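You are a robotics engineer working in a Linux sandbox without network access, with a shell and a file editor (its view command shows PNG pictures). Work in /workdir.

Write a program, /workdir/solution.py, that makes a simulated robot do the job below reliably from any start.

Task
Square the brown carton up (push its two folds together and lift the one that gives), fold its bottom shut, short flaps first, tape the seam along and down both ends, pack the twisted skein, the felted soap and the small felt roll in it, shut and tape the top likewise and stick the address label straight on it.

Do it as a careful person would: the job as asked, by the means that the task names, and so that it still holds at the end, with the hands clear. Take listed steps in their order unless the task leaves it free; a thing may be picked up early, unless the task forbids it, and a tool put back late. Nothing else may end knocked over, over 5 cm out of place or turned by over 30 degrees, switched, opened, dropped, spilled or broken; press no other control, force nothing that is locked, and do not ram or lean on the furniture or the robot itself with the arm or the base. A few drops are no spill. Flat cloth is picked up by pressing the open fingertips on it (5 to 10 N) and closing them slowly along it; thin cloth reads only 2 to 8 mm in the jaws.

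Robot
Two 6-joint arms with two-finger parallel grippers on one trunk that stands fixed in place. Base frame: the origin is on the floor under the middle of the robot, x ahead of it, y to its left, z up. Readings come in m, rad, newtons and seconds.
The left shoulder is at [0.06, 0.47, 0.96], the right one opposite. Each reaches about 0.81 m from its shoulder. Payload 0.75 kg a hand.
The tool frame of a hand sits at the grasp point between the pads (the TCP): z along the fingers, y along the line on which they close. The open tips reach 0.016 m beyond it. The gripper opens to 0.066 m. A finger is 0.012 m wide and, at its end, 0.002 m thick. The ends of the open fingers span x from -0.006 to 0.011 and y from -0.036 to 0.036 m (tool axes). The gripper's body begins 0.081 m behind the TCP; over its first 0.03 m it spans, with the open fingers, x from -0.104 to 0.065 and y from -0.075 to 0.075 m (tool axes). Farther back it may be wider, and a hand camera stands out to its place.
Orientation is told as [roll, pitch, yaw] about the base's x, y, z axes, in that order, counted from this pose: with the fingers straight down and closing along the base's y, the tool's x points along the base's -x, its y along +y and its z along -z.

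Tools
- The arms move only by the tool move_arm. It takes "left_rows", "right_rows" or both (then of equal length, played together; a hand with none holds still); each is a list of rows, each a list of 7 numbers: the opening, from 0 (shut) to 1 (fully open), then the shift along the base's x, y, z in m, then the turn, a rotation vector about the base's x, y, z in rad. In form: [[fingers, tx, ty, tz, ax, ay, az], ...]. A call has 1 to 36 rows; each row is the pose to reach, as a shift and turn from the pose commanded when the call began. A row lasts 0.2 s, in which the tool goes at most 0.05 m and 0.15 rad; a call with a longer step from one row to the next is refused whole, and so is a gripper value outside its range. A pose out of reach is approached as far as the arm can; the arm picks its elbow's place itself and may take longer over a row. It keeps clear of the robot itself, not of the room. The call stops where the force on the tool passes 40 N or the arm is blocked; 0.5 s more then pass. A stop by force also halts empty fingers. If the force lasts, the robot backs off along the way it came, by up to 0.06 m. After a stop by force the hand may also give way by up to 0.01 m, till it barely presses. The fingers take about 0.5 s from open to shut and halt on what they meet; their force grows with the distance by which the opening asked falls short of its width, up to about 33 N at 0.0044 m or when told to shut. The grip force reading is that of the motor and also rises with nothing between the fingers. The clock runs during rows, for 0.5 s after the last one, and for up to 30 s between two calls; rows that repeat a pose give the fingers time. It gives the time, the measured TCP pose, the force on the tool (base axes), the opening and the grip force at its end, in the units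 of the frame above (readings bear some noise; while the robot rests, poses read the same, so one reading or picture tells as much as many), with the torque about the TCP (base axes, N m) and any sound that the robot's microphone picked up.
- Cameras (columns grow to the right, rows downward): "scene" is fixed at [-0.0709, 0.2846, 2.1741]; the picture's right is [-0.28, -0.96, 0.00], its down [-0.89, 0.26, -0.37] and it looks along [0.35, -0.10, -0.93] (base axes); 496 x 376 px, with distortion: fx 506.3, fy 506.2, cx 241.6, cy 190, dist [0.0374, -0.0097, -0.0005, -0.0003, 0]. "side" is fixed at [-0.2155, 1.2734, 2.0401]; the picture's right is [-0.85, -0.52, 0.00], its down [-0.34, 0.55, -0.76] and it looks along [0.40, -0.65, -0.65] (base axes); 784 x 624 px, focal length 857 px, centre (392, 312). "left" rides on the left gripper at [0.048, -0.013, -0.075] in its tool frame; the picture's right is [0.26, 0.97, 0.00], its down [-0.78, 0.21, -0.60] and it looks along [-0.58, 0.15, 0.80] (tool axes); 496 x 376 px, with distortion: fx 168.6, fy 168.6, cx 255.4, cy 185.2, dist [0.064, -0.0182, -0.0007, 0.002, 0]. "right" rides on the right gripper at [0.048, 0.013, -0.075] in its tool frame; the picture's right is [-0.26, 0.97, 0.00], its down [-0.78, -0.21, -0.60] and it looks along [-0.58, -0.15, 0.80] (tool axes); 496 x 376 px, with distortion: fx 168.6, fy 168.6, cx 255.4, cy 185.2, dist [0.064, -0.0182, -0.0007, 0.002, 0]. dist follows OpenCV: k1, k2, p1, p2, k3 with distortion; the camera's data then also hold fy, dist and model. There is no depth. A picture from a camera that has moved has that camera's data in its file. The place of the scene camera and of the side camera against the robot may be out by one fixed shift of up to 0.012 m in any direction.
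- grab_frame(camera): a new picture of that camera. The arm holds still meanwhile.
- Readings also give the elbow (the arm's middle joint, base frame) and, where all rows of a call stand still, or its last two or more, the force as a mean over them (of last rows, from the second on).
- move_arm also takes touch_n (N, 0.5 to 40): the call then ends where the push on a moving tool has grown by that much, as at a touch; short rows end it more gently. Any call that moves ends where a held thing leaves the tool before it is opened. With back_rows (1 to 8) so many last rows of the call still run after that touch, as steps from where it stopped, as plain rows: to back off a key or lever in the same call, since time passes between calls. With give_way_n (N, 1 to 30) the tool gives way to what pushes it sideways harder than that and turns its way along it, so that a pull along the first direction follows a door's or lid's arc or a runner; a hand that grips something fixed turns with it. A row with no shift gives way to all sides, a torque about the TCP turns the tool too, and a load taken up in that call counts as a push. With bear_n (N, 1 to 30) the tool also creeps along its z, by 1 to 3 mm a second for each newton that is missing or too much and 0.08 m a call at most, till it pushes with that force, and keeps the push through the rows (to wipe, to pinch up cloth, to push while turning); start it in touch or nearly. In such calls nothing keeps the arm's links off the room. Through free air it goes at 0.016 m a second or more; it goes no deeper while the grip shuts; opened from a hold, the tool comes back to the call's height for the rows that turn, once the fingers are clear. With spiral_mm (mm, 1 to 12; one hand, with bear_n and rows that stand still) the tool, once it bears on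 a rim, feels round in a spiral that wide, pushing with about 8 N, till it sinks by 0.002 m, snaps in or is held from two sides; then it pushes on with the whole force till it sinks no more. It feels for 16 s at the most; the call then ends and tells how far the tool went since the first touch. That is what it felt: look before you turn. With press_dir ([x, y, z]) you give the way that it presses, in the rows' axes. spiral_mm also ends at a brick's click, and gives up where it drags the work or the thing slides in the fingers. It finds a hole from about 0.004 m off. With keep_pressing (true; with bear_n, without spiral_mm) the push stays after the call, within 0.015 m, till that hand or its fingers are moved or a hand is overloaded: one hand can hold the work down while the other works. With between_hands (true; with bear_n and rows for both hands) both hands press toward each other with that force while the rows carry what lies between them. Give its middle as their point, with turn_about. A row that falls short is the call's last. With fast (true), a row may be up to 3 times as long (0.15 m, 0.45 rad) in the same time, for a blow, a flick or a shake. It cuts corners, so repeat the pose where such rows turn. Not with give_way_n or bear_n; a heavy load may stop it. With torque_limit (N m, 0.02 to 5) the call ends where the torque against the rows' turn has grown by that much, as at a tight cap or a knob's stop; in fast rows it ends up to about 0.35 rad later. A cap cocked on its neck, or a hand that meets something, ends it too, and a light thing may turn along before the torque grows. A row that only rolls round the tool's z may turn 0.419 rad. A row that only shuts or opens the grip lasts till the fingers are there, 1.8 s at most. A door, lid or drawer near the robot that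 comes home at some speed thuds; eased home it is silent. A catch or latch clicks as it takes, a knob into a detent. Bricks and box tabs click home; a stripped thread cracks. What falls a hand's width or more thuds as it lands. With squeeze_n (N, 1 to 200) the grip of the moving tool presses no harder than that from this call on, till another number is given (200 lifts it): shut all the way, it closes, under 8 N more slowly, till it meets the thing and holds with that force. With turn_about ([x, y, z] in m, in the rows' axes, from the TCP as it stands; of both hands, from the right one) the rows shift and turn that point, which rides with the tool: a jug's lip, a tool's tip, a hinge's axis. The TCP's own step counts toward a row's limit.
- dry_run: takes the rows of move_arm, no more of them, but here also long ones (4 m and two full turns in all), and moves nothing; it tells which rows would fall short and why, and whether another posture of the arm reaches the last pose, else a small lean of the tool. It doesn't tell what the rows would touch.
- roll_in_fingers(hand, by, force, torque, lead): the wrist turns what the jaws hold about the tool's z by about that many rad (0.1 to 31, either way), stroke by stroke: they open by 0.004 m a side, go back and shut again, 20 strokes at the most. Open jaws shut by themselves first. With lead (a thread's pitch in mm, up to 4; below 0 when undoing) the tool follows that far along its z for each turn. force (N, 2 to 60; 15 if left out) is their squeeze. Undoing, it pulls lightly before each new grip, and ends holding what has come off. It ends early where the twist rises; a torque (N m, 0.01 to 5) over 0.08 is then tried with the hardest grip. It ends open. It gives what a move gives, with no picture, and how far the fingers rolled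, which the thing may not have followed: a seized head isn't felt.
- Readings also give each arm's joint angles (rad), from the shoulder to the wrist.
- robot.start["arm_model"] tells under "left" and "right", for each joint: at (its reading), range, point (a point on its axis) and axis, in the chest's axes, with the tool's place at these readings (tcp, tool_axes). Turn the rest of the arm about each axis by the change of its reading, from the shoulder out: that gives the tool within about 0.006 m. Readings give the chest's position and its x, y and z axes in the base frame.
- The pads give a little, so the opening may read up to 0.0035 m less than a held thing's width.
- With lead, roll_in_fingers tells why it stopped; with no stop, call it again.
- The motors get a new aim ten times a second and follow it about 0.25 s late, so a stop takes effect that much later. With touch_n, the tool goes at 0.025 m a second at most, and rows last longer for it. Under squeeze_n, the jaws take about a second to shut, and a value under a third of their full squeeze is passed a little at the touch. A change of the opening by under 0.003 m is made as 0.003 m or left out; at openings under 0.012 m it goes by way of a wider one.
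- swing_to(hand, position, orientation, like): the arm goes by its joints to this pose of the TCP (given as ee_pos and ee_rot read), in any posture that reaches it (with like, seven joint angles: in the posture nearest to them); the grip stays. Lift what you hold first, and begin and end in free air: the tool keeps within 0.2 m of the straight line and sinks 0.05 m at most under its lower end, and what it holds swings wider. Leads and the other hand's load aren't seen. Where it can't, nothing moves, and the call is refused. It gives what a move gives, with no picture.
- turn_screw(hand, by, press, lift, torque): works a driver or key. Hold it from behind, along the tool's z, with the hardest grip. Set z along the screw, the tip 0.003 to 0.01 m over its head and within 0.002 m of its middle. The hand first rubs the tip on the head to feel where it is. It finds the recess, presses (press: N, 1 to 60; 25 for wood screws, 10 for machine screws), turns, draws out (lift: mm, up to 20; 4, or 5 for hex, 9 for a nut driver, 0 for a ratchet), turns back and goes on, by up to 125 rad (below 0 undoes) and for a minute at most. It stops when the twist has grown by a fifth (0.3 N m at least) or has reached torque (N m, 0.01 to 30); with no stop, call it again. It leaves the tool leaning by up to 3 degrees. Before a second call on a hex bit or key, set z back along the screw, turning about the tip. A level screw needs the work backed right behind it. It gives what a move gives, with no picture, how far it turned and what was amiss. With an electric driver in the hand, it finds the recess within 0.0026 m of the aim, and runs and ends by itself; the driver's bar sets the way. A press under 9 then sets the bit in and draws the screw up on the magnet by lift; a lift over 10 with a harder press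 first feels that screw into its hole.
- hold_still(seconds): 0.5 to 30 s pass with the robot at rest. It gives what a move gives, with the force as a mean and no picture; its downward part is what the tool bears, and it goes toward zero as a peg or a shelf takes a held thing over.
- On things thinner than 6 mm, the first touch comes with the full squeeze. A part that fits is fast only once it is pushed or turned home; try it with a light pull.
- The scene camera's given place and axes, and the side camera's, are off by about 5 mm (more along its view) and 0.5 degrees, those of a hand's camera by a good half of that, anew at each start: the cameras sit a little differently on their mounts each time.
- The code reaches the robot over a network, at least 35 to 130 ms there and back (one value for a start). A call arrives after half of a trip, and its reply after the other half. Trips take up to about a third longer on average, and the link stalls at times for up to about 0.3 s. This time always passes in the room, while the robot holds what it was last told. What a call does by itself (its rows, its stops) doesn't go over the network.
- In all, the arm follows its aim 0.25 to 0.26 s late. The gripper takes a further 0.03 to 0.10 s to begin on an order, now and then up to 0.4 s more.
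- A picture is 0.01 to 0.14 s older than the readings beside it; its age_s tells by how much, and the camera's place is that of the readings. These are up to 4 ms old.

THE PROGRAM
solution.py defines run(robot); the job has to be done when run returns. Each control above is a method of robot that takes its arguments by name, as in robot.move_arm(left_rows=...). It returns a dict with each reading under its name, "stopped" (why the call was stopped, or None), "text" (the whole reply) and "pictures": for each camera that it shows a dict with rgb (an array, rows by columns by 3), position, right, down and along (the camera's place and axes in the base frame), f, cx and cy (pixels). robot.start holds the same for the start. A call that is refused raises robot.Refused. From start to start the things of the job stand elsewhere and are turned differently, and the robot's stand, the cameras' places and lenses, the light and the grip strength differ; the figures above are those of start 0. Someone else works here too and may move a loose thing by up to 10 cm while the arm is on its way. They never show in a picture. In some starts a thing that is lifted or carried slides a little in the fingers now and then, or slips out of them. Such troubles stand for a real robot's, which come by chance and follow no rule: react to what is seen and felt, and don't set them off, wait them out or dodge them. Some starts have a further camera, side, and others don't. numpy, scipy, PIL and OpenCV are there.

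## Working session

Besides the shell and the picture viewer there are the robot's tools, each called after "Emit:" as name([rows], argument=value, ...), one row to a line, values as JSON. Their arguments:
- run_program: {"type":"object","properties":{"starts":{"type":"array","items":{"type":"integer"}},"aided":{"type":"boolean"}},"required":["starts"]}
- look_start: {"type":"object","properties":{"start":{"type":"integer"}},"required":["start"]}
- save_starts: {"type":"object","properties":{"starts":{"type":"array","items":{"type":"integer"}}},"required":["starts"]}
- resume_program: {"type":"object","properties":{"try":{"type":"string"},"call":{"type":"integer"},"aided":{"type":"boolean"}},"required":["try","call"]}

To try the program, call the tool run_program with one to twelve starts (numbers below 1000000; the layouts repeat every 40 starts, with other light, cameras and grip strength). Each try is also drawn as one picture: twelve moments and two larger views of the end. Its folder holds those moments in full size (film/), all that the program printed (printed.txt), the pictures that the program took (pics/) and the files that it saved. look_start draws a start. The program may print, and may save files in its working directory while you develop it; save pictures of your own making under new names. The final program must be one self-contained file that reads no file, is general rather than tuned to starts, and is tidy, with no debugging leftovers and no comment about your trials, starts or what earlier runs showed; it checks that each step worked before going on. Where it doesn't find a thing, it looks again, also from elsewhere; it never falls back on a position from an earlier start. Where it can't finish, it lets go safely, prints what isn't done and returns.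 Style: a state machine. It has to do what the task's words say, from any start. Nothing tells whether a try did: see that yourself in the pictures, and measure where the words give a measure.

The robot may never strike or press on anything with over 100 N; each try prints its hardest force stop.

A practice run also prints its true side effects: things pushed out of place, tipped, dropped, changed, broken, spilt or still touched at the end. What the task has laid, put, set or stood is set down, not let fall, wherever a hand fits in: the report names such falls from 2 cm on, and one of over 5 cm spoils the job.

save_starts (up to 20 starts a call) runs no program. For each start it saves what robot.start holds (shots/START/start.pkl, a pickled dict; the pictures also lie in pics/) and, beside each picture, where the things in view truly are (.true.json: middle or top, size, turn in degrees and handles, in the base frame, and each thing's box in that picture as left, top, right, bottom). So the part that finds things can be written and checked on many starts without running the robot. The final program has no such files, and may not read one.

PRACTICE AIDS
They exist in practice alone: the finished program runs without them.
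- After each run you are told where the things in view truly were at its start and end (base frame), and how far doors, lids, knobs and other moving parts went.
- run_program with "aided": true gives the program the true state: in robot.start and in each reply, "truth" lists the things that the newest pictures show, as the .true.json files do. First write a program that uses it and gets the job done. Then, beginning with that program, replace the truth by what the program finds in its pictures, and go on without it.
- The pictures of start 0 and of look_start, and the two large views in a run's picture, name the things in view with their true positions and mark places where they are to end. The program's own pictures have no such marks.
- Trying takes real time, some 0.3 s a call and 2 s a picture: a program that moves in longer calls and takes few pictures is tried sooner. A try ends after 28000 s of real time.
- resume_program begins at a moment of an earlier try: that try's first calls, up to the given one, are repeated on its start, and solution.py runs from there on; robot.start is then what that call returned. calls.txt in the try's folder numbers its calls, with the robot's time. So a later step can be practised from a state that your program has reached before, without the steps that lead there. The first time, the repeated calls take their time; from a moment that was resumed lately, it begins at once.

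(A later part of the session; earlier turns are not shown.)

```bash
cd /workdir; cat dev/src/b_eyes.py
```

```text
# ---------------------------------------------------------------- pictures

CARD = vec(170, 136, 99)
# Lowest and highest hue, saturation and brightness, once the carton has been made to look like CARD.
COLOURS = {"purple": ((240, 0.22, 30), (325, 1, 300)), "pink": ((335, 0.3, 120), (376, 1, 400)),
           "green": ((80, 0.28, 45), (140, 1, 300)), "teal": ((152, 0.34, 55), (200, 1, 300)),
           "orange": ((15, 0.58, 50), (42, 1, 400)), "white": ((0, 0, 150), (360, 0.17, 600))}
# Parts of things: colour, height, middle, half sizes, corner radius, and half the width of a paper band round it.
PARTS = {"skein": [("purple", 0.018, (0, 0), (0.075, 0.018), 0.016, 0.018)],
         "roll": [("green", 0.019, (0, 0), (0.065, 0.019), 0.004, 0.018)],
         "soap": [("pink", 0.016, (0, 0), (0.041, 0.027), 0.018, 0.012)],
         "gun": [("teal", 0.054, (0.04, 0.0085), (0.037, 0.037), 0.037, 0), ("teal", 0.029, (-0.093, -0.018), (0.06, 0.012), 0.004, 0)],
         "label": [("white", 0.075, (0, 0), (0.057, 0.038), 0, 0)]}


class View:
    """One picture, with the place of its camera."""

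    def __init__(self, picture, camera, arm=None, gain=1.0):
        self.rgb, self.camera, self.arm, self.gain = np.ascontiguousarray(picture["rgb"]), camera, arm, gain
        self.given = np.array(picture["position"], float), np.column_stack([picture[k] for k in ("right", "down", "along")])
        self.K = np.array([[picture["f"], 0, picture["cx"]], [0, picture.get("fy", picture["f"]), picture["cy"]], [0, 0, 1]])
        self.dist = np.array(picture.get("dist", np.zeros(5)), float)
        if arm:
            self.raw, self.model = arm.raw, arm.fk(arm.raw[2])[:2]
        smooth = cv2.GaussianBlur(self.rgb.astype(np.float32), (0, 0), 0.8)
        self.log = np.log(smooth + 10)
        bright, dull = smooth.max(axis=2), smooth.min(axis=2)
        grey = ((bright < 115) & (bright - dull < 0.18 * bright + 5)).astype(np.uint8)
        self.robot = cv2.dilate(cv2.morphologyEx(grey, cv2.MORPH_OPEN, np.ones((4, 4))), np.ones((5, 5)))
        self.position, self.axes = self.given
        self.responses = {}

    def place(self, mount):
        """Correct the camera's place for its mount (turn, shift) and for the offsets of the arm that bears it."""
        position, axes = self.given
        position, axes = position + axes @ mount[3:], axes @ turn(mount[:3])
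        if self.arm:
            (p, _, q), (p0, R0) = self.raw, self.model
            p1, R1 = self.arm.pose(q + self.arm.offset)
            position, axes = p + p1 - p0 + R1 @ R0.T @ (position - p), R1 @ R0.T @ axes
        self.position, self.axes = position, axes
        return self

    def project(self, points):
        local = (points - self.position) @ self.axes
        depth = np.maximum(local[..., 2], 1e-6)
        x, y = local[..., 0] / depth, local[..., 1] / depth
        k1, k2, p1, p2, k3 = self.dist
        r2 = np.minimum(x * x + y * y, 4.0)
        scale = 1 + r2 * (k1 + r2 * (k2 + r2 * k3))
        u = (x * scale + 2 * p1 * x * y + p2 * (r2 + 2 * x * x)) * self.K[0, 0] + self.K[0, 2]
        v = (y * scale + 2 * p2 * x * y + p1 * (r2 + 2 * y * y)) * self.K[1, 1] + self.K[1, 2]
        return np.where((r2 < 4.0)[..., None], np.stack([u, v], axis=-1), -1e3)

    def bearings(self, pixels):
        """Directions in the camera's own axes."""
        flat = cv2.undistortPoints(np.asarray(pixels, float).reshape(-1, 1, 2), self.K, self.dist)[:, 0]
        return units(np.column_stack([flat, np.ones(len(flat))]))

    def on_plane(self, pixels, z):
        rays = self.bearings(pixels) @ self.axes.T
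        return self.position + rays * ((z - self.position[2]) / np.minimum(rays[:, 2:], -1e-3))

    @staticmethod
    def at(image, pixels, outside=0):
        column, row = np.rint(pixels[..., 0]).astype(int), np.rint(pixels[..., 1]).astype(int)
        inside = (column > 1) & (row > 1) & (column < image.shape[1] - 2) & (row < image.shape[0] - 2)
        values = image[row * inside, column * inside]
        values[~inside] = outside
        return values

    def clear(self, pixels):
        return self.at(self.robot, pixels, 1) == 0

    def mask(self, colour):
        """Which pixels have this colour; dark print counts as part of white paper."""
        hsv = cv2.cvtColor((cv2.GaussianBlur(self.rgb, (0, 0), 0.6) * self.gain).astype(np.float32), cv2.COLOR_RGB2HSV)
        low, high = COLOURS[colour]
        hsv[..., 0] = (hsv[..., 0] - low[0]) % 360 + low[0]
        mask = ((hsv >= low) & (hsv <= high)).all(axis=2).astype(np.uint8)
        if colour == "white":
            cv2.drawContours(mask, cv2.findContours(mask, cv2.RETR_EXTERNAL, cv2.CHAIN_APPROX_SIMPLE)[0], -1, 1, -1)
        return mask

    def shows(self, colour, points):
        """1 where points have this colour, -1 where they have another, 0 where they can't be seen."""
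        pixels = self.project(points)
        return np.where(self.at(self.mask(colour), pixels) > 0, 1.0, -1.0 * self.clear(pixels))

    def sees(self, points, panels):
        """Which points no panel (corner and two sides) hides."""
        seen = np.ones(len(points), bool)
        away = np.linalg.norm(points - self.position, axis=1)
        for corner, a, b in panels:
            inverse = np.linalg.inv(np.column_stack([a, b, np.cross(a, b)]))
            eye, ray = inverse @ (self.position - corner), (points - self.position) @ inverse.T
            k = -eye[2] / np.where(np.abs(ray[:, 2]) < 1e-9, 1e-9, ray[:, 2])
            hit = eye[:2] + k[:, None] * ray[:, :2]
            seen &= ~((k > 0) & ((1 - k) * away > 0.008) & (np.abs(hit - 0.5) < 0.51).all(axis=1))
        return seen

    def across(self, points, tangents):
        """Pixels of points on edges, and the directions across these edges."""
        pixels = self.project(points)
        along = units(self.project(points + 0.001 * tangents) - pixels)
        return pixels, along[..., ::-1] * [1, -1]

    def edges(self, shape, window):
        """For the shape's points that show an edge within the window: their numbers and the planes that hold the edges."""
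        points, tangents, panels = shape
        pixels, normals = self.across(points, tangents)
        which = np.flatnonzero(self.clear(pixels) & self.sees(points, panels))
        if not len(which):
            return which, np.zeros((0, 3)), 0
        pixels, normals = pixels[which], normals[which]
        width = np.clip(window * self.K[0, 0] / np.linalg.norm(points[which] - self.position, axis=1), 1.2, 9.0)[:, None]
        steps = np.arange(-16, 16.1, 0.5)
        line = (pixels[:, None] + steps[:, None] * normals[:, None]).astype(np.float32)
        profile = cv2.remap(self.log, line[..., 0], line[..., 1], cv2.INTER_LINEAR, borderMode=cv2.BORDER_REPLICATE)
        slope = np.linalg.norm(np.gradient(profile, axis=1), axis=2) * self.clear(line)
        weight = np.minimum(slope, 0.12) * np.exp(-0.5 * (steps / width) ** 2)
        found = weight.max(axis=1) > 0.018
        off = (weight ** 4 @ steps) / ((weight ** 4).sum(axis=1) + 1e-20)
        spot, along = pixels + off[:, None] * normals, normals[:, ::-1] * [1, -1]
        return which[found], units(np.cross(self.bearings(spot), self.bearings(spot + along)))[found], len(which)

    def gaps(self, points, planes):
        """How far points lie off the planes of their edges, in units of the expected error."""
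        local = (points - self.position) @ self.axes
        return (local * planes).sum(axis=1) / (0.0008 + 0.3 * np.linalg.norm(local, axis=1) / self.K[0, 0])

    def response(self, spread):
        """For six directions, how much of an edge lies within so many pixels, over what is usual around."""
        if spread in self.responses:
            return self.responses[spread]
        gx, gy = (cv2.Sobel(self.log, -1, *order, scale=0.125) for order in ((1, 0), (0, 1)))
        slopes = [np.linalg.norm(gx * cos(a) + gy * sin(a), axis=2) for a in range(0, 180, 30)]
        size = 2 * int(spread) + 1
        maps = []
        for k, slope in enumerate(slopes):
            edge = np.clip((slope - slopes[k - 3] - 0.008) / 0.05, 0, 1) * (self.robot == 0)
            edge = cv2.GaussianBlur(cv2.dilate(edge.astype(np.float32), np.ones((size, size))), (0, 0), 0.5 + 0.5 * spread)
            maps.append((edge - cv2.blur(edge, (8 * size + 9,) * 2)) * (self.robot == 0))
        return self.responses.setdefault(spread, np.stack(maps, axis=-1))

    def match(self, response, points, tangents):
        """The response at points on edges."""
        pixels, normals = self.across(points, tangents)
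        bins = np.rint(np.arctan2(normals[..., 1], normals[..., 0]) / math.radians(30)).astype(int) % 6
        return np.take_along_axis(self.at(response, pixels), bins[..., None], axis=-1)[..., 0]


def soften(residuals, scale):
    """Residuals whose squares grow only slowly beyond the scale, so that strays count little."""
    return scale * np.sign(residuals) * np.sqrt(np.log1p((residuals / scale) ** 2))


def outline(lines, panels=()):
    """A shape: points along lines (start, end, number of points), their directions, and the panels that may hide them."""
    points = [a + np.outer((np.arange(n) + 0.5) / n, b - a) for a, b, n in lines]
    return np.vstack(points), np.vstack([np.tile(unit(b - a), (n, 1)) for a, b, n in lines]), list(panels)


def moved(shape, t, R):
    points, tangents, panels = shape
    return points @ R.T + t, tangents @ R.T, [(R @ c + t, R @ a, R @ b) for c, a, b in panels]


def placed(shape, x, y, yaw):
    return moved(shape, vec(x, y, TABLE), rot(Z, yaw))


def search(shape, views, guess, span, turn_span, step):
    """The places (x, y, yaw) on the table around a guess where a shape meets most edges, the best first."""
    offsets = np.arange(-span, span + 1e-6, step)
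    shifts = np.array([(dx, dy, 0) for dx in offsets for dy in offsets])
    yaws = guess[2] + np.arange(-turn_span, turn_span + 1e-6, 400 * step)
    scores = np.zeros((len(yaws), len(shifts)))
    for view in views:
        response = view.response(min(4, int(0.6 * step * view.K[0, 0] / norm(view.position - level(guess)))))
        for k, yaw in enumerate(yaws):
            points, tangents, panels = placed(shape, *guess[:2], yaw)
            seen = np.flatnonzero(view.sees(points, panels))[::2]
            scores[k] += view.match(response, points[seen] + shifts[:, None], tangents[seen]).sum(axis=1)
    peaks = []
    for flat in np.argsort(-scores, axis=None)[:300]:
        k, i = divmod(flat, len(shifts))
        peak = vec(guess[0] + shifts[i, 0], guess[1] + shifts[i, 1], yaws[k])
        if all(norm((peak - other) * vec(1, 1, 0.002)) > 2.5 * step for other in peaks):
            peaks.append(peak)
    return peaks[:3]


def refine(shape_of, start, spread, views, windows=(0.007, 0.004, 0.003, 0.002)):
    """Fit the numbers of a shape to the edges in the views. Also gives the share of its visible points that lie on one."""
    start, spread, y, share = np.array(start, float), np.array(spread, float), np.zeros(len(start)), 0.0
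    for window in windows:
        shape = shape_of(start + y * spread)
        found = [view.edges(shape, window) for view in views]

        def gaps(y):
            points = shape_of(start + y * spread)[0]
            return np.concatenate([view.gaps(points[which], planes) for view, (which, planes, _) in zip(views, found)])

        y = least_squares(lambda y: np.r_[soften(gaps(y), 1.5), 2 * y], y, max_nfev=5).x
        share = (np.abs(gaps(y)) < 1.5).sum() / (sum(f[2] for f in found) + 20)
    return start + y * spread, share


def stencil(part, yaw, cell, size):
    """Weights on a grid: 1 on the turned part, -1 in a margin round it."""
    _, _, middle, half, radius, band = part
    steps = cell * np.arange(-size, size + 1)
    local = np.abs(np.stack(np.meshgrid(steps, steps, indexing="ij"), axis=-1) @ rot(Z, yaw)[:2, :2] - middle)
    out = local - half + radius
    gap = np.linalg.norm(np.maximum(out, 0), axis=2) + np.minimum(out.max(axis=2), 0) - radius
    weight = np.interp(gap, [-0.004, 0.004, 0.009, 0.013], [1, -1, -1, 0])
    return (weight * (local[..., 0] >= band)).astype(np.float32)


def spot(name, views, guess, span):
    """The place (x, y, yaw) of a thing on the table within a span of a guess, by its colours; and how well it shows."""
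    parts = PARTS[name]
    radius = max(norm(np.abs(part[2]) + part[3]) for part in parts) + 0.013
    place, yaws = vec(*guess[:2], 0), np.arange(-90, 90, 7.5)
    for cell, span in ((0.005, span), (0.002, 0.016)):
        size, reach = round(radius / cell), round(span / cell)
        steps = cell * np.arange(-size - reach, size + reach + 1)
        grid = np.stack(np.meshgrid(place[0] + steps, place[1] + steps, [TABLE], indexing="ij"), axis=-1)[:, :, 0]
        scores, whole = 0.0, 0.0
        for part in parts:
            shown = np.array([view.shows(part[0], grid + part[1] * Z) for view in views])
            seen = np.abs(shown).sum(axis=0)
            evidence = ((shown.sum(axis=0) + seen) / (2 * seen + 1e-6) - 0.3 * (seen > 0)).astype(np.float32)
            stencils = [stencil(part, place[2] + yaw, cell, size) for yaw in yaws]
            scores = scores + np.array([cv2.matchTemplate(evidence, s, cv2.TM_CCORR) for s in stencils])
            whole += (stencils[0] * ((stencils[0] > 0) - 0.3)).sum()
        weight = np.maximum(0.0, scores - scores.max() + (1e-6 if cell > 0.002 else 0.04) * whole)
        shifts = steps[size:-size]
        place += [np.sum(weight * axis) / weight.sum() for axis in (shifts[:, None], shifts, yaws[:, None, None])]
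        yaws = np.arange(-15, 15.1, 1.5)
    return place, scores.max() / whole


def flat_carton():
    """The flat carton about the middle of its lower long wall; x runs from its left fold to its right fold."""
    lines = [(vec(-0.105, -0.05, 0.004), vec(-0.105, 0.05, 0.004), 8), (vec(0.245, -0.05, 0.008), vec(0.245, 0.05, 0.008), 8)]
    for k in (1, -1):
        for (x0, y0), (x1, y1), z, n in (((-0.1, 0.1215), (0.03, 0.1215), 0.002, 10), ((0.04, 0.1215), (0.24, 0.1215), 0.011, 16),
                                         ((-0.1015, 0.055), (-0.1015, 0.115), 0.004, 6), ((0.035, 0.055), (0.035, 0.115), 0.01, 6),
                                         ((0.2415, 0.055), (0.2415, 0.115), 0.008, 6)):
            lines.append((vec(x0, k * y0, z), vec(x1, k * y1, z), n))
    return outline(lines)


def find_flat(views, guess, span, turn_span):
    """The place of the flat carton, and how well it shows."""
    flat = flat_carton()
    best = sorted(views, key=lambda v: -v.clear(v.project(placed(flat, *guess)[0])).sum())[:5]
    return max((refine(lambda x: placed(flat, *x), peak, (0.02, 0.02, 5), views)
                for peak in search(flat, best, guess, span, turn_span, 0.012)), key=lambda fit: fit[1])


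FAR, LEFT, NEAR, RIGHT = range(4)


class Carton:
    """The squared carton. Its numbers: x, y, heading of the far end, shear, and the angles of the upper flaps."""

    # How it is turned from standing, how high the middle of its walls lies and how far it reaches below that.
    POSES = {"lying": (rot(X, 90), 0.074, 0.1205), "bottom up": (np.eye(3), 0.1215, 0.1205),
             "on end": (rot(Y, 90), 0.109, 0.052), "upright": (np.eye(3), 0.052, 0.052)}

    def __init__(self, pose, x, y, yaw, shear=0.0):
        self.pose, self.numbers = pose, vec(x, y, yaw, shear, 0, 0, 0, 0)
        self.attitude, self.lift, self.foot = self.POSES[pose]

    @property
    def middle(self):
        return level(self.numbers, TABLE + self.lift)

    @property
    def top(self):
        return self.middle + 0.053 * Z

    @property
    def yaw(self):
        return self.numbers[2]

    @property
    def flaps(self):
        return self.numbers[4:]

    @staticmethod
    def creases(shear):
        """For each flap: the middle of its crease, half the crease's run, and the direction into the carton."""
        end, across = (LONG / 2 + 0.002) * X, (SHORT / 2 + 0.002) * heading(90 + shear)
        return [(k * middle + (HIGH / 2 - lower) * Z, k * run, k * inward) for k in (1, -1)
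                for middle, run, inward, lower in ((end, across, -heading(shear), 0.004), (across, end, -Y, 0.0))]

    def crease(self, flap):
        """The middle of a crease, its direction, the direction into the carton and that of the flap when it stands."""
        axes, (middle, run, inward) = rot(Z, self.yaw) @ self.attitude, self.creases(self.numbers[3])[flap]
        return self.middle + axes @ middle, axes @ unit(run), axes @ inward, axes @ Z

    def on_flap(self, flap, angle, radius, off=0.0):
        """A point so far from the crease and so far off the outer face."""
        middle, _, inward, up = self.crease(flap)
        return middle + (radius * sin(angle) - off * cos(angle)) * inward + (radius * cos(angle) + off * sin(angle)) * up

    def shape(self, numbers, only=None):
        """Its edges, or only those of one flap."""
        lines, panels, creases = [], [], self.creases(numbers[3])
        for flap, (middle, run, inward) in enumerate(creases):
            angle, n = numbers[4 + flap], round(norm(run) / 0.008)
            out, half, foot = FLAP * (sin(angle) * inward + cos(angle) * Z), run - BOARD * unit(run), level(middle, -self.foot)
            panels += [(middle - half, 2 * half, out), (foot - run, 2 * run, middle - foot)]
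            if only in (None, flap):
                lines += [(middle + out - half, middle + out + half, n)]
                lines += [(middle + k * half + 0.15 * out, middle + k * half + out, 5) for k in (1, -1)]
            if only is None:
                corner = foot + run * (-1) ** flap - 0.0012 * (inward + creases[(flap + 1) % 4][2])
                lines += [(foot - run - 0.0017 * inward, foot + run - 0.0017 * inward, n), (middle - half, middle + half, n // 2),
                          (corner, level(corner, HIGH / 2), round((self.foot + HIGH / 2) / 0.013))]
        lift = self.lift * (cos(numbers[3]) if self.pose == "lying" else 1.0)
        return placed(moved(outline(lines, panels), lift * Z, self.attitude), *numbers[:3])

    def blocks(self):
        return [(c + (a + b) / 2, np.column_stack([unit(a), unit(b), unit(np.cross(a, b))]), vec(norm(a), norm(b), BOARD) / 2)
                for c, a, b in self.shape(self.numbers)[2]]

    def fit(self, views, span, doubt):
        """Its numbers as the views show them, and how well they show. doubt: how far each flap's angle may be out."""
        def scan(numbers, index, offsets, only):
            def score(offset):
                points, tangents, panels = self.shape(numbers + offset * np.eye(8)[index], only)
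                return sum(v.match(v.response(1 if v.arm else 0), points, tangents)[v.sees(points, panels)].sum() for v in views)
            numbers[index] += max(offsets, key=score)

        fits, body = [], moved(self.shape(np.r_[0, 0, 0, self.numbers[3:]]), -TABLE * Z, np.eye(3))
        for peak in search(body, views, self.numbers[:3], span, 8 + 200 * span, 0.006 if span < 0.05 else 0.012):
            numbers = refine(self.shape, np.r_[peak, self.numbers[3:]], (0.02, 0.02, 8, 15) + (1,) * 4, views, (0.012, 0.008))[0]
            for flap in np.flatnonzero(doubt):
                scan(numbers, 4 + flap, np.arange(-doubt[flap], doubt[flap] + 1, 4.0), flap)
            fits.append(refine(self.shape, numbers, (0.02, 0.02, 8, 10) + (8,) * 4, views, (0.005, 0.003, 0.002)))
        return max(fits, key=lambda fit: fit[1])


def matches(views):
    """Pairs of bearings to the same features: numbers of the two views and the bearing in each."""
    sift, matcher, features, rows = cv2.SIFT_create(nfeatures=1200, contrastThreshold=0.02), cv2.BFMatcher(), [], []
    for view in views:
        grey = cv2.resize(cv2.cvtColor(view.rgb, cv2.COLOR_RGB2GRAY), None, fx=2, fy=2, interpolation=cv2.INTER_CUBIC)
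        spots, codes = sift.detectAndCompute(grey, cv2.resize(1 - view.robot, None, fx=2, fy=2))
        features.append((view.bearings(np.array([s.pt for s in spots]) / 2 - 0.25), codes) if len(spots) > 10 else None)
    for i, j in itertools.combinations(range(len(views)), 2):
        if features[i] is None or features[j] is None:
            continue
        pairs = [a for a, b in matcher.knnMatch(features[i][1], features[j][1], k=2) if a.distance < 0.7 * b.distance]
        a, b = features[i][0][[m.queryIdx for m in pairs]], features[j][0][[m.trainIdx for m in pairs]]
        good = np.abs(np.cross(a @ views[i].axes.T, b @ views[j].axes.T) @ unit(views[j].position - views[i].position)) < 0.12
        if good.sum() >= 8:
            rows += [(i, j, *x, *y) for x, y in zip(a[good], b[good])][::1 + good.sum() // 50]
    return np.array(rows)


class Eyes:
    """Takes pictures and works out where the cameras and the hands truly are."""

    def __init__(self, hands):
        self.hands = hands
        self.mounts = {camera: np.zeros(6) for camera in ("left", "right", "scene")}
        self.gains = dict.fromkeys(self.mounts, 1.0)

    def look(self, arm=None):
        camera = arm.name if arm else "scene"
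        picture = self.hands.robot.grab_frame(camera=camera)["pictures"][camera]
        return View(picture, camera, arm, self.gains[camera]).place(self.mounts[camera])

    def look_all(self):
        return [self.look(self.hands.L), self.look(self.hands.R), self.look()]

    def calibrate(self, views):
        """Fit joint offsets, camera mounts and the flat carton's place to features and edges; gives that place."""
        arms, pairs, flat = (self.hands.L, self.hands.R), matches(views), flat_carton()
        first, second = pairs[:, 0].astype(int), pairs[:, 1].astype(int)
        per_arm = [0.02] * 3 + [0.07] * 3 + [0.004] * 3 + [0.005] * 3 + [0.003] * 3
        spread = np.array(per_arm * 2 + [0.01] * 3 + [0.012] * 3 + [0.05, 0.05, 10])
        base = np.zeros(len(spread))

        def apply(y):
            x = base + y * spread
            for arm, part in zip(arms, (x[:15], x[15:30])):
                arm.offset, arm.shift, self.mounts[arm.name] = part[:6], part[6:9], part[9:]
            self.mounts["scene"] = x[30:36]
            for view in views:
                view.place(self.mounts[view.camera])
            return x[36:]

        def residuals(y, scale, found=None):
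            points = placed(flat, *apply(y))[0]
            places, axes = np.array([v.position for v in views]), np.array([v.axes for v in views])
            a, b = np.einsum("nij,nj->ni", axes[first], pairs[:, 2:5]), np.einsum("nij,nj->ni", axes[second], pairs[:, 5:])
            na, nb = np.cross(places[second] - places[first], a), np.cross(places[second] - places[first], b)
            parts = [soften((na * b).sum(axis=1) / np.sqrt((na ** 2 + nb ** 2).sum(axis=1)) / 0.003, scale), 2 * y]
            if found:
                gaps = [v.gaps(points[which], planes) for v, (which, planes, _) in zip(views, found)]
                return np.concatenate(parts + [soften(np.concatenate(gaps), scale)])
            drift = [np.mean([v.position - v.given[0] for v in views if v.arm is arm], axis=0) / 0.002 for arm in arms]
            return np.concatenate(parts + drift)

        y = np.zeros(len(spread))
        for scale in (10, 3, 1.5):
            y = least_squares(residuals, y, args=(scale,), max_nfev=8).x
        apply(y)
        base[36:], share = find_flat(views, (0.44, 0.12, -90), 0.24, 48)
        for window in (0.01, 0.006, 0.003, 0.002):
            shape = placed(flat, *apply(y))
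            found = [view.edges(shape, window * (1.5 if view.arm is None else 1)) for view in views]
            y = least_squares(residuals, y, args=(1.5, found), max_nfev=5).x
        place = apply(y)
        for arm in arms:
            arm.correct()
            arm.adopt()
        self.balance(views, place)
        return place, share

    def balance(self, views, place):
        """Even out each camera's brightness and colour cast on the flat carton."""
        face = outline([(vec(-0.1, y, 0.008), vec(0.24, y, 0.008), 16) for y in (-0.09, -0.03, 0.03, 0.09)])
        points, seen = placed(face, *place)[0], {camera: [np.zeros((0, 3))] for camera in self.gains}
        for view in views:
            pixels = view.project(points)
            seen[view.camera].append(view.at(view.rgb, pixels)[view.clear(pixels)])
        for camera, colours in seen.items():
            if sum(map(len, colours)) > 10:
                self.gains[camera] = CARD / np.median(np.vstack(colours), axis=0)
        for view in views:
            view.gain = self.gains[view.camera]


def table_front(views):
    """The x of the table's front edge."""
    xs = np.arange(0.16, 0.45, 0.003)
    points = np.array([[(x, y, TABLE) for y in np.arange(-0.4, 0.5, 0.015)] for x in xs])
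    return xs[np.argmax(sum(view.match(view.response(1), points, Y).sum(axis=1) for view in views))]
```

```bash
cd /workdir; cat dev/src/c_job.py; cat dev/src/d_run.py; cat dev/src/z_dbg.py; cat dev/x1.py
```

```text
# ---------------------------------------------------------------- the job

SEAM = -27.0
ITEMS = ("skein", "roll", "soap")
SIZES = {"skein": (0.15, 0.038, 0.037), "roll": (0.13, 0.037, 0.038), "soap": (0.082, 0.054, 0.032)}
# Where the left hand looks from at first (x, y, z, heading, tilt, roll); the right hand mirrors it.
SURVEY = [(0.30, 0.42, 1.02, 0, 15, 0), (0.33, 0.45, 0.98, -50, 30, 0), (0.34, 0.33, 1.0, -60, 45, 50),
          (0.33, 0.22, 0.98, -30, 20, 90), (0.28, 0.18, 1.0, -20, 35, 0), (0.32, 0.17, 0.96, -50, 40, -60),
          (0.30, 0.20, 1.0, 20, 35, -40), (0.33, 0.30, 0.97, 40, 25, 0), (0.27, 0.33, 1.03, -15, 45, 0),
          (0.2, 0.27, 1.04, -10, 20, 0)]


def apart(a, b):
    """How far two places (x, y, yaw) differ, with a turn counted 0.1 m from its middle."""
    return norm(np.subtract(a[:2], b[:2])) + 0.1 * abs(math.radians(wrap(a[2] - b[2], 180)))


def footprint(name, place):
    """The blocks that a thing fills."""
    parts = {"gun": [((0.04, 0.0085), (0.104, 0.104, 0.058)), ((-0.09, -0.018), (0.13, 0.024, 0.046)), ((0.12, -0.035), (0.07, 0.06, 0.054))],
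             "label": [((0.026, 0), (0.13, 0.12, 0.075))]}.get(name) or [((0, 0), SIZES[name])]
    return [block(level(place) + rot(Z, place[2]) @ vec(*middle, size[2] / 2), place[2], size) for middle, size in parts]


class Job:
    """A state machine: each state does one step, checks it and names the next state."""

    def __init__(self, robot):
        self.hands = Hands(robot)
        self.L, self.R, self.eyes = self.hands.L, self.hands.R, Eyes(self.hands)
        self.go, self.solid = self.hands.go, self.hands.solid
        self.places, self.flat, self.carton, self.front = {}, None, None, 0.2
        self.visits = collections.Counter()

    # ------------------------------------------------------------ looking

    def lookout(self, arm, target, bearing=105, rise=42, away=0.27):
        """A pose from which the hand's camera has a target clear of the fingers."""
        toward = bearing * arm.side
        return target + away * (cos(rise) * heading(toward) + sin(rise) * Z), lean(toward + 180, 78 - rise), 1, NONE

    def note(self, name, place):
        self.places[name], self.solid[name] = place, footprint(name, place)

    def watch(self, *arms, doubt=(24, 24, 24, 24)):
        """Find the carton anew, and tell whether it shows as it should; these arms are free to go and look."""
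        for bearing, span in ((105, 0.03), (135, 0.13), (80, 0.13)):
            if arms:
                self.hands.travel({arm: self.lookout(arm, self.carton.middle, bearing) for arm in arms})
            numbers, share = self.carton.fit(self.eyes.look_all(), span, doubt)
            if share > (0.66 if len(arms) == 2 else 0.55):
                self.carton.numbers = numbers
                self.solid["carton"] = self.carton.blocks()
                return True
        return False

    def watch_flat(self):
        """Find the flat carton anew; tells whether it lies where it was thought to."""
        before, views = self.flat, self.eyes.look_all()
        for span, turn_span in ((0.024, 10), (0.132, 38)):
            self.flat, share = find_flat(views, before, span, turn_span)
            if share > 0.6:
                break
        return apart(before, self.flat) < 0.008

    def survey(self):
        """Look round with both hands, calibrate on what is seen and find the things."""
        self.solid["back"], views = [between((0.5, -1, 0), (1, 1, 1.04))], []
        for x, y, z, toward, tilt, roll in SURVEY:
            self.hands.travel({arm: (vec(x, y * arm.side, z), lean(toward * arm.side, tilt, roll * arm.side), 1)
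                               for arm in (self.L, self.R)})
            views += [self.eyes.look(self.L), self.eyes.look(self.R)]
        views.append(self.eyes.look())
        self.flat, share = self.eyes.calibrate(views)
        if share < 0.55:
            return "survey"
        self.front = table_front(views)
        self.solid["back"] = [between((self.front + 0.35, -0.02, 0), (1, 0.7, 1.04)), between((self.front + 0.49, -1, 0), (1, 1, 1.1))]
        for name in PARTS:
            side = 1 if name in ITEMS else -1
            place, score = spot(name, [v for v in views if not v.arm or v.arm.side == side], (self.front + 0.2, 0.36 * side), 0.3)
            if score < 0.4:
                return "survey"
            self.note(name, place)
        return "make_room"

    # ------------------------------------------------------------ squaring the carton

    def berth(self, yaw, wish):
        """A place for the standing carton at the table's front, as near to the y wished for as other things allow."""
        x = max(0.36, self.front + 0.03 + 0.05 * abs(cos(yaw)) + 0.025 * abs(sin(yaw)))
        rim = np.array([rot(Z, yaw) @ vec(a, b, 0.03) for a in np.linspace(-0.105, 0.105, 5) for b in (-0.07, 0, 0.07)])
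        things = [b for name in ITEMS for b in self.solid.get(name, [])]

        def cost(y):
            balls = np.column_stack([rim + vec(x, y, TABLE), np.full(len(rim), 0.045)])
            return abs(y - wish) + 8 * overlap(balls, self.solid["gun"]) + 5 * overlap(balls, things)

        return vec(x, min(np.arange(-0.08, 0.12, 0.005), key=cost), yaw)

    def crowding(self, place, fingers=True):
        """How much the flat carton, and the fingers at its folds, would run into other things at this place."""
        spots = [(x, y, 0.012) for x in (-0.097, -0.04, 0.18, 0.237) for y in np.linspace(-0.113, 0.113, 7)]
        spots += [(-0.128, y, 0.022) for y in (-0.02, 0.02)] * fingers + [(0.272, y, 0.024) for y in (-0.01, 0.01)] * fingers
        balls = np.array([(*(level(place, TABLE + 0.019) + rot(Z, place[2]) @ vec(x, y, 0)), radius) for x, y, radius in spots])
        return overlap(balls, self.solid["gun"]) + 0.5 * overlap(balls, [b for name in ITEMS for b in self.solid[name]])

    def make_room(self):
        """Slide the flat carton to where both hands get at its folds."""
        def cost(place):
            fold = level(place) + 0.26 * heading(place[2])
            return (10 * self.crowding(place) + 3 * max(0.0, abs(place[0] - x - 0.01) - 0.02) + max(0.0, abs(place[1] - 0.12) - 0.04)
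                    + 4 * max(0.0, norm(fold - level(self.R.shoulder)) - 0.58) + 0.004 * max(0.0, abs(place[2] + 86) - 8)
                    + 0.3 * apart(place, self.flat) + 5 * self.crowding((place + self.flat) / 2, False))

        x, start = max(0.37, self.front + 0.07), self.flat
        goal = min((vec(x + dx, start[1] + dy, yaw) for dx in (-0.015, 0, 0.02, 0.04)
                    for dy in np.arange(-0.1, 0.061, 0.01) for yaw in range(-102, -69, 6)), key=cost)
        if cost(start) < cost(goal) + 0.07 * self.visits["make_room"]:
            return "square"

        def drag(along, toward, tilt):
            R, places = lean(toward, tilt), [start + (goal - start) * k for k in (0, 0.5, 1)]
            way = [tip_at(level(p, TABLE + 0.007) + along * heading(p[2]), rot(Z, p[2] - start[2]) @ R, 1,
                          4 * units(level(p - start, 0)) - 6 * Z) for p in places]
            return [(way[0][0] + 0.06 * Z, R, 1, NONE)] + way + [(way[-1][0] + 0.1 * Z, way[-1][1], 1, NONE)]

        options = {arm: [(5 * abs(along - 0.07) + 0.02 * tilt, along, azimuth(level(start) + along * heading(start[2]) - arm.shoulder), tilt)
                         for along in (-0.03, 0.02, 0.07, 0.12, 0.17) for tilt in (0, 6, 12)] for arm in (self.L, self.R)}
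        arm = min(options, key=lambda arm: self.hands.choose(arm, options[arm], drag)[2])
        way = drag(*self.hands.enter(arm, options[arm], drag))
        if self.watch_flat():
            self.go({arm: way[1:-1]}, step=0.01)
            self.go({arm: (arm.p + 0.08 * Z, None, None, NONE)})
            self.flat = goal
            self.hands.travel({arm: self.lookout(arm, level(goal) + 0.07 * heading(goal[2]), 130) for arm in (self.L, self.R)})
            self.watch_flat()
        return "make_room"

    def square(self):
        """Push the two folds together, lift the right one, and bend the walls over so that they spring back square."""
        L, R, yaw = self.L, self.R, self.flat[2]
        e, shift = heading(yaw), np.clip(self.flat[1] - 0.05, 0.05, 0.12)
        left, right = level(self.flat) - 0.122 * e, level(self.flat) + 0.259 * e

        def both(up):
            return {L: tip_at(left + up * Z, lean(yaw, 4), 0.6), R: tip_at(right + up * Z, lean(yaw + 180, 18), 0)}

        self.hands.travel({arm: (p, axes, 1) for arm, (p, axes, *_) in both(0.09).items()})
        if not self.watch_flat():
            return "make_room"
        self.go(both(0.02), step=0.02, free=True)
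        self.hands.settle(L, R, within=0.003)
        self.go(both(-0.007), step=0.004)
        left[2] = L.tip[2] + 0.002
        self.go({L: [tip_at(left, L.aim[1]), tip_at(left + 0.021 * e, L.aim[1], None, 3 * e)]}, step=0.004)
        left, right = L.tip, R.tip
        ways = {L: [], R: []}
        for angle in (0, 2, 4, 6, 8, 10, 14, 18, 22, 26, 30, 40, 50, 60, 70, 80, 90):
            slide, force = ramp(angle, 30, 90, 0, 1), np.interp(angle, [0, 10, 30, 60, 90], [17, 15, 10, 7, 6])
            arc = SHORT * ((cos(angle) - 1) * e + sin(angle) * Z)
            ways[L].append(tip_at(left + slide * (shift * e + 0.008 * Z), lean(yaw, ramp(angle, 14, 85, 4, 52)), None, force * e))
            ways[R].append(tip_at(right + slide * (shift * e - 0.025 * Z) + arc, lean(yaw + 180, ramp(angle, 40, 90, 18, 0)), None, -force * e))
        self.go(ways, step=0.01)
        top, middle = R.tip - 0.004 * Z, level(self.flat) + (shift + 0.005) * e

        def over(angle, force):
            return tip_at(top + 0.125 * (cos(angle) * e + (sin(angle) - 1) * Z),
                          lean(yaw + 160, ramp(angle, 100, 140, 0, 25), -20), None, force * (-4 * e - 10 * Z))

        self.go({R: tip_at(top, R.aim[1], None, -5 * e - 10 * Z)}, step=0.005)
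        self.go({L: [tip_at(L.tip + 0.05 * Z - 0.03 * e, L.aim[1], None, NONE), tip_at(left + 0.19 * Z - 0.1 * e, lean(yaw, 13))]})
        self.go({R: [over(angle, ramp(angle, 90, 120, 1, 0.3)) for angle in range(95, 151, 5)]}, step=0.01)
        self.go({R: [over(angle, 0) for angle in range(150, 69, -10)]}, step=0.02)
        self.go({R: (R.aim[0] + 0.02 * e + 0.1 * Z,)})
        self.carton = Carton("lying", *middle[:2], yaw)
        self.solid["carton"] = self.carton.blocks()
        if self.watch(L, R, doubt=(0, 0, 0, 0)):
            return "stand_up"
        del self.solid["carton"]
        self.watch_flat()
        return "make_room"

    # ------------------------------------------------------------ holding the carton by a flap

    def pinch_pose(self, flap, angle, along, tilt, roll, radius=0.05):
        """The pose with a flap between the fingers; they lean by tilt in its plane."""
        _, run, inward, up = self.carton.crease(flap)
        axes = np.column_stack([run, np.cross(up, run), up]) @ lean(0, tilt, roll)
        return self.carton.on_flap(flap, angle, radius) + along * run, rot(np.cross(up, inward), angle) @ axes

    def pinch(self, arm, flap, options, onward=lambda p, R, *more: []):
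        """Take hold of a flap. Options: dislike, along, tilt, roll and what more the way onward needs. Gives that way."""
        def way(along, tilt, roll, *more):
            p, R = self.pinch_pose(flap, self.carton.flaps[flap], along, tilt, roll)
            off = self.pinch_pose(flap, self.carton.flaps[flap], along, tilt, roll, 0.11)[0]
            return [(off - 0.02 * R[:, 2], R, 1, NONE), (p, R)] + onward(p, R, *more)

        for _ in range(3):
            chosen = self.hands.enter(arm, options, way)
            poses = way(*chosen)
            self.go({arm: poses[1]}, step=0.015)
            self.hands.jaws([arm], 0)
            if 0.001 < arm.width < 0.009:
                return poses[2:], *chosen[3:]
            self.let_go(arm)
            self.watch(arm, doubt=(48,) * 4)
        raise Trouble("a flap does not let itself be taken")

    def let_go(self, *arms):
        self.hands.jaws(arms, 1, NONE)
        self.go({arm: (arm.aim[0] - 0.05 * arm.aim[1][:, 2] + 0.025 * Z,) for arm in arms})

    def swing(self, p, R, after, heights):
        """The way of a hand that holds the carton while this turns into another pose; heights are those of its middle."""
        start, axis = self.carton, rotvec(after.attitude @ self.carton.attitude.T)
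        way = []
        for k, height in zip(np.linspace(0, 1, len(heights)), heights):
            Q = rot(Z, start.yaw + k * (after.yaw - start.yaw)) @ turn(k * axis) @ rot(Z, -start.yaw)
            way.append((level(start.middle + k * (after.middle - start.middle), TABLE + height) + Q @ (p - start.middle), Q @ R))
        return way

    def set_down(self, arm, way, after):
        self.go({arm: way[:-1]}, step=0.025)
        self.go({arm: (*way[-1], None, -2 * Z)}, step=0.01)
        self.carton, self.solid["carton"] = after, after.blocks()

    def carry(self, arm, place):
        """Slide the carton, which this hand holds, to a place."""
        after = Carton(self.carton.pose, *place)
        after.numbers[3:] = self.carton.numbers[3:]
        lift = self.carton.lift
        self.set_down(arm, self.swing(*arm.aim, after, (lift + 0.004, lift + 0.01, lift + 0.01, lift + 0.01, lift + 0.008, lift)), after)

    def stand_up(self):
        """Take a short bottom flap and stand the carton on its other end."""
        goals = {yaw: Carton("bottom up", *self.berth(yaw, 0.03), self.carton.numbers[3]) for yaw in (-85, -70, -55)}

        def onward(p, R, yaw):
            return self.swing(p, R, goals[yaw], (0.074, 0.13, 0.17, 0.18, 0.185, 0.175, 0.16, 0.1215))

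        options = [(0.01 * abs(tilt - 45) + 0.01 * abs(yaw + 85) + 5 * abs(along + 0.015), along, tilt, roll, yaw)
                   for along in (-0.015, -0.04) for tilt in (30, 45, 55) for roll in (0, 180) for yaw in goals]
        way, yaw = self.pinch(self.L, NEAR, options, onward)
        self.set_down(self.L, way, goals[yaw])
        self.let_go(self.L)
        self.watch(self.L, self.R)
        return "fold_short"

    # ------------------------------------------------------------ shutting an end

    def fold_short(self):
        """Crease the far short flap so that it stays down, then fold the near one and keep a finger on it."""
        L, R = self.L, self.R
        goal = Carton(self.carton.pose, *self.berth(-90, -0.01))
        options = [(0.02 * abs(tilt - 20), -0.03, tilt, 0) for tilt in (5, 20, 30)]
        self.pinch(L, LEFT, options, lambda p, axes: self.swing(p, axes, goal, [goal.lift] * 3))
        self.carry(L, goal.numbers[:3])
        self.go({L: (None, None, None, -4 * Z)})
        self.watch(R)
        middle, run, inward, _ = self.carton.crease(FAR)

        def crease(tilt):
            path = ((-0.08, 0.085), (-0.071, 0.048), (-0.036, 0.048), (-0.016, 0.044), (0.002, 0.03), (0.006, 0), (0.006, -0.024), (0, -0.024))
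            return [tip_at(middle + 0.028 * run + x * inward + z * Z, lean(azimuth(run), tilt), 1) for x, z in path]

        way = crease(*self.hands.enter(R, [(0.02 * tilt, tilt) for tilt in (10, 18, 26)], crease))
        self.go({R: way[1]}, free=True)
        self.go({R: way[2:-1]}, step=0.012)
        self.go({R: [(*way[-1][:2], grip) for grip in (0.8, 0.6, 0.4, 0.2)]})
        self.hands.jaws([R], 0)
        self.let_go(L)
        middle, run, inward, _ = self.carton.crease(NEAR)
        axes, aside = lean(self.carton.yaw, 45), -0.072 * run
        arc = [tip_at(self.carton.on_flap(NEAR, angle, 0.046, 0.004) + aside, axes, 0.65, ramp(angle, 0, 100, 0, 4) * -Z)
               for angle in range(0, 106, 15)]
        self.hands.travel({L: (arc[0][0] - 0.04 * inward + 0.03 * Z, axes, 0.65)})
        self.go({L: (arc[0][0] - 0.03 * inward,)}, free=True)
        self.go({L: arc}, step=0.012)
        self.hands.jaws([L], 0)
        self.hands.jaws([R], 1)
        self.go({R: (R.aim[0] + 0.11 * Z + 0.006 * -inward,)}, step=0.02)
        self.carton.flaps[[FAR, NEAR]] = 92, 100
        self.watch(R)
        return "fold_long"

    def fold_long(self):
        """Fold the right long flap over the short ones, then the left one, and hold both down with the left hand."""
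        L, R = self.L, self.R
        self.carry(L, self.berth(SEAM, 0.015))
        self.go({L: (None, None, None, -4 * Z)})
        self.watch(R)
        carton = self.carton
        inward = carton.crease(RIGHT)[2]

        def push(tilt, roll):
            axes = lean(azimuth(inward), tilt, roll)
            upper = 0.034 * axes[:, 1] * np.sign(axes[2, 1])
            arc = [tip_at(carton.on_flap(RIGHT, angle, ramp(angle, 45, 90, 0.056, 0.045), 0.004) + 0.005 * heading(carton.yaw) - upper,
                          axes, 1, ramp(angle, 45, 90, 0, 12) * -Z) for angle in range(0, 91, 10)]
            return [(arc[0][0] - 0.05 * inward + 0.02 * Z, axes, 1), (arc[0][0] - 0.03 * inward, axes)] + arc

        way = push(*self.hands.enter(R, [(0.0, 45, roll) for roll in (90, -90)], push))
        self.go({R: way[1:]}, step=0.012)
        self.hands.jaws([L], 1, NONE)
        inward, axes = carton.crease(LEFT)[2], lean(carton.yaw, 35)

        def straddle(angle):
            grip = ramp(angle, 30, 90, 1, 0.6)
            point = carton.on_flap(LEFT, angle, ramp(angle, 0, 90, 0.055, 0.048), 0.0025) - 0.065 * heading(carton.yaw)
            return tip_at(point + 0.033 * grip * inward, axes, grip,
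                          ramp(angle, 0, 20, 0, 6) * cos(angle) * inward - np.interp(angle, [0, 60, 90], [0, 6, 16]) * Z)

        self.go({L: (L.aim[0] + 0.06 * Z, axes)}, step=0.02)
        self.go({L: [straddle(angle) for angle in (0, 10, 20, 30, 45, 55, 65, 75, 85, 90)]}, step=0.01)
        self.go({R: [(R.p + 0.03 * Z, None, None, NONE), (R.p + 0.08 * Z + 0.06 * inward,)]})
        carton.flaps[:] = 90
        self.watch(R)
        return "take_gun"


def run(robot):
    job, state = Job(robot), "survey"
    while state != "done":
        state = getattr(job, state)()


# ---------------------------------------------------------------- development aids
import pickle, time, os, glob, traceback, json
np.set_printoptions(precision=3, suppress=True, linewidth=200)
CFG = json.load(open("/workdir/tmp/cfg.json"))
LOG = open("log.txt", "w")
def log(*a):
    print(*a, file=LOG, flush=True)
def say(*a):
    print(*a); log(*a)
class Spy:
    Refused = Exception
    def __init__(self, robot):
        self.robot, self.start, self.n, self.truth, self.last, self.Refused = robot, robot.start, 0, {}, robot.start, robot.Refused
    def move_arm(self, **k):
        self.n += 1; self.last = self.robot.move_arm(**k); return self.last
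    def grab_frame(self, **k):
        self.n += 1; r = self.robot.grab_frame(**k)
        self.truth.update({t["name"]: {**t, "n": self.n} for t in r.get("truth", [])}); return r
    def __getstate__(self):
        return {k: v for k, v in self.__dict__.items() if k in ("n", "truth")}
    def fresh(self, age=3):
        return {k: t for k, t in self.truth.items() if t["n"] > self.n - age}
_row = Arm.row
def row(self, p, R, gain):
    miss = self.ik(p, R)[1]
    if miss > 0.002:
        self.missed = max(getattr(self, "missed", 0), miss)
    return _row(self, p, R, gain)
Arm.row = row
_go = Hands.go
def go(self, ways, *a, **k):
    import sys
    n = len(self.heard); f = sys._getframe(1); where = f"{f.f_code.co_name}:{f.f_lineno}"
    r = _go(self, ways, *a, **k)
    log(f" [{self.robot.n} {self.robot.last['time_s']:.0f}s {where}]", *(f"{x.name[0]} {x.tip} e{((x.p - x.aim[0]) * 1000).round().astype(int)} r{np.degrees(norm(rotvec(x.R @ x.aim[1].T))):.0f} F{x.force.round().astype(int)} w{x.width}" for x in ways))
    for x in ways:
        if getattr(x, "missed", 0):
            (say if x.missed > 0.008 else log)(f"  REACH {where} {x.name} short {x.missed:.3f} to {x.aim[0]} q {x.aim_q.round(2)}"); x.missed = 0.0
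    if r and "as much as was asked" not in r:
        say(f"  STOP {self.robot.n} {where}", r[:110])
    if self.heard[n:]:
        log("  ", " | ".join(self.heard[n:])[:200])
    return r
Hands.go = go
_choose = Hands.choose
def choose(self, arm, *a, **k):
    r = _choose(self, arm, *a, **k); (say if r[2] > 2.5 else log)(f"  choose {arm.name}", [round(float(v), 3) for v in r[0]], r[1].round(1), f"{r[2]:.2f}"); return r
Hands.choose = choose
SPY = [None]
def dump(tag, views, *more):
    pickle.dump(([(v.rgb, v.camera, v.position, v.axes, v.K, v.dist, v.gain) for v in views], SPY[0].fresh(len(views)), *more), open(f"{tag}{SPY[0].n:03d}.pkl", "wb"))
def carton_error(c, numbers, T):
    k = Carton(c.pose, 0, 0, 0); k.numbers = numbers; out = []
    for f in range(4):
        m = k.crease(f)[0]
        t = min((t for n, t in T.items() if n.endswith("flap")), key=lambda t: norm(m - t["pivot"]), default=None)
        out.append("?" if not t or norm(m - t["pivot"]) > 0.045 else f"{'{:.0f},{:.0f},{:.0f}'.format(*((m - t['pivot']) * 1000))}@{numbers[4 + f]:.0f}/{t['now']:.0f}")
    return " ".join(out)
_fit = Carton.fit
def fit(self, views, span, doubt):
    t0 = time.process_time(); numbers, share = _fit(self, views, span, doubt)
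    dump("fit", views, self.pose, self.numbers.copy(), span, doubt, numbers)
    (say if CFG.get("fits") or share < 0.66 else log)(f"  fit {SPY[0].n} {self.pose} {numbers[0]:.3f} {numbers[1]:.3f} {numbers[2]:.0f} sh{numbers[3]:.0f} q{share:.2f}", carton_error(self, numbers, SPY[0].fresh()), f"{time.process_time() - t0:.0f}s")
    return numbers, share
Carton.fit = fit
_find_flat = find_flat
def find_flat(views, *a):
    p, share = _find_flat(views, *a); t = SPY[0].fresh(len(views)).get("brown carton")
    log("  flat", p, f"{share:.2f}", t and (t["centre"], t["yaw"])); return p, share
NAMES = dict(skein='twisted skein', roll='small felt roll', soap='felted soap', gun='teal tape gun', label='address label')
_spot = spot
def spot(name, views, *a, **k):
    p, score = _spot(name, views, *a, **k); t = SPY[0].fresh(len(views) * 2).get(NAMES[name])
    if len(views) < 5: dump("spot", views, name, a, p)
    log("  spot", name, p, f"{score:.2f}", t and f"err {((p[:2] - t['centre'][:2]) * 1000).round()} {wrap(p[2] - t['yaw'] - 90 * (name == 'label'), 180):.0f}"); return p, score
def key(r):
    return np.r_[r["left_ee_pos"], r["right_ee_pos"], r["left_ee_rot"], r["right_ee_rot"], r["time_s"] * 0.002]
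def run(robot):
    spy = SPY[0] = Spy(robot); job, state = Job(spy), "survey"
    if robot.start["time_s"] > 1:
        f = min(sorted(glob.glob("/workdir/runs/*/state*.key"), reverse=True), key=lambda f: round(norm(np.loadtxt(f) - key(robot.start)), 3))
        state, old = unpack(open(f[:-3] + "pkl", "rb").read()); print("resumed", f[14:], state, f"{norm(np.loadtxt(f) - key(robot.start)):.3f}")
        spy.n, spy.truth = old.hands.robot.n, old.hands.robot.truth; old.hands.robot = spy
        old.go = old.hands.go; job.__dict__.update(old.__dict__)
    trail, seen = [], {}
    try:
        while state != "done" and hasattr(job, state):
            open(f"state{spy.n:03d}.pkl", "wb").write(pack((state, job))); np.savetxt(f"state{spy.n:03d}.key", key(spy.last))
            log("==", state, spy.n); trail.append(f"{state}@{spy.n}"); seen[state] = seen.get(state, 0) + 1
            if seen[state] > 4 or state == CFG.get("stop") and seen[state] >= CFG.get("nth", 1) and len(trail) > 1:
                break
            job.visits[state] += 1
            state = getattr(job, state)()
    except Exception:
        say("".join(traceback.format_exc().splitlines(True)[-4:]))
    print(" ".join(trail), "->", state)
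import io
CLASSES = dict(Job=Job, Hands=Hands, Arm=Arm, Eyes=Eyes, Carton=Carton, Spy=Spy)
def pack(x):
    class P(pickle.Pickler):
        def persistent_id(self, o):
            return o.__name__ if isinstance(o, type) and o in CLASSES.values() else None
    go_, x[1].go = x[1].go, None
    b = io.BytesIO(); P(b).dump(x); x[1].go = go_; return b.getvalue()
def unpack(b):
    class U(pickle.Unpickler):
        def persistent_load(self, i):
            return CLASSES[i]
    return U(io.BytesIO(b)).load()cat: dev/x1.py: No such file or directory
```

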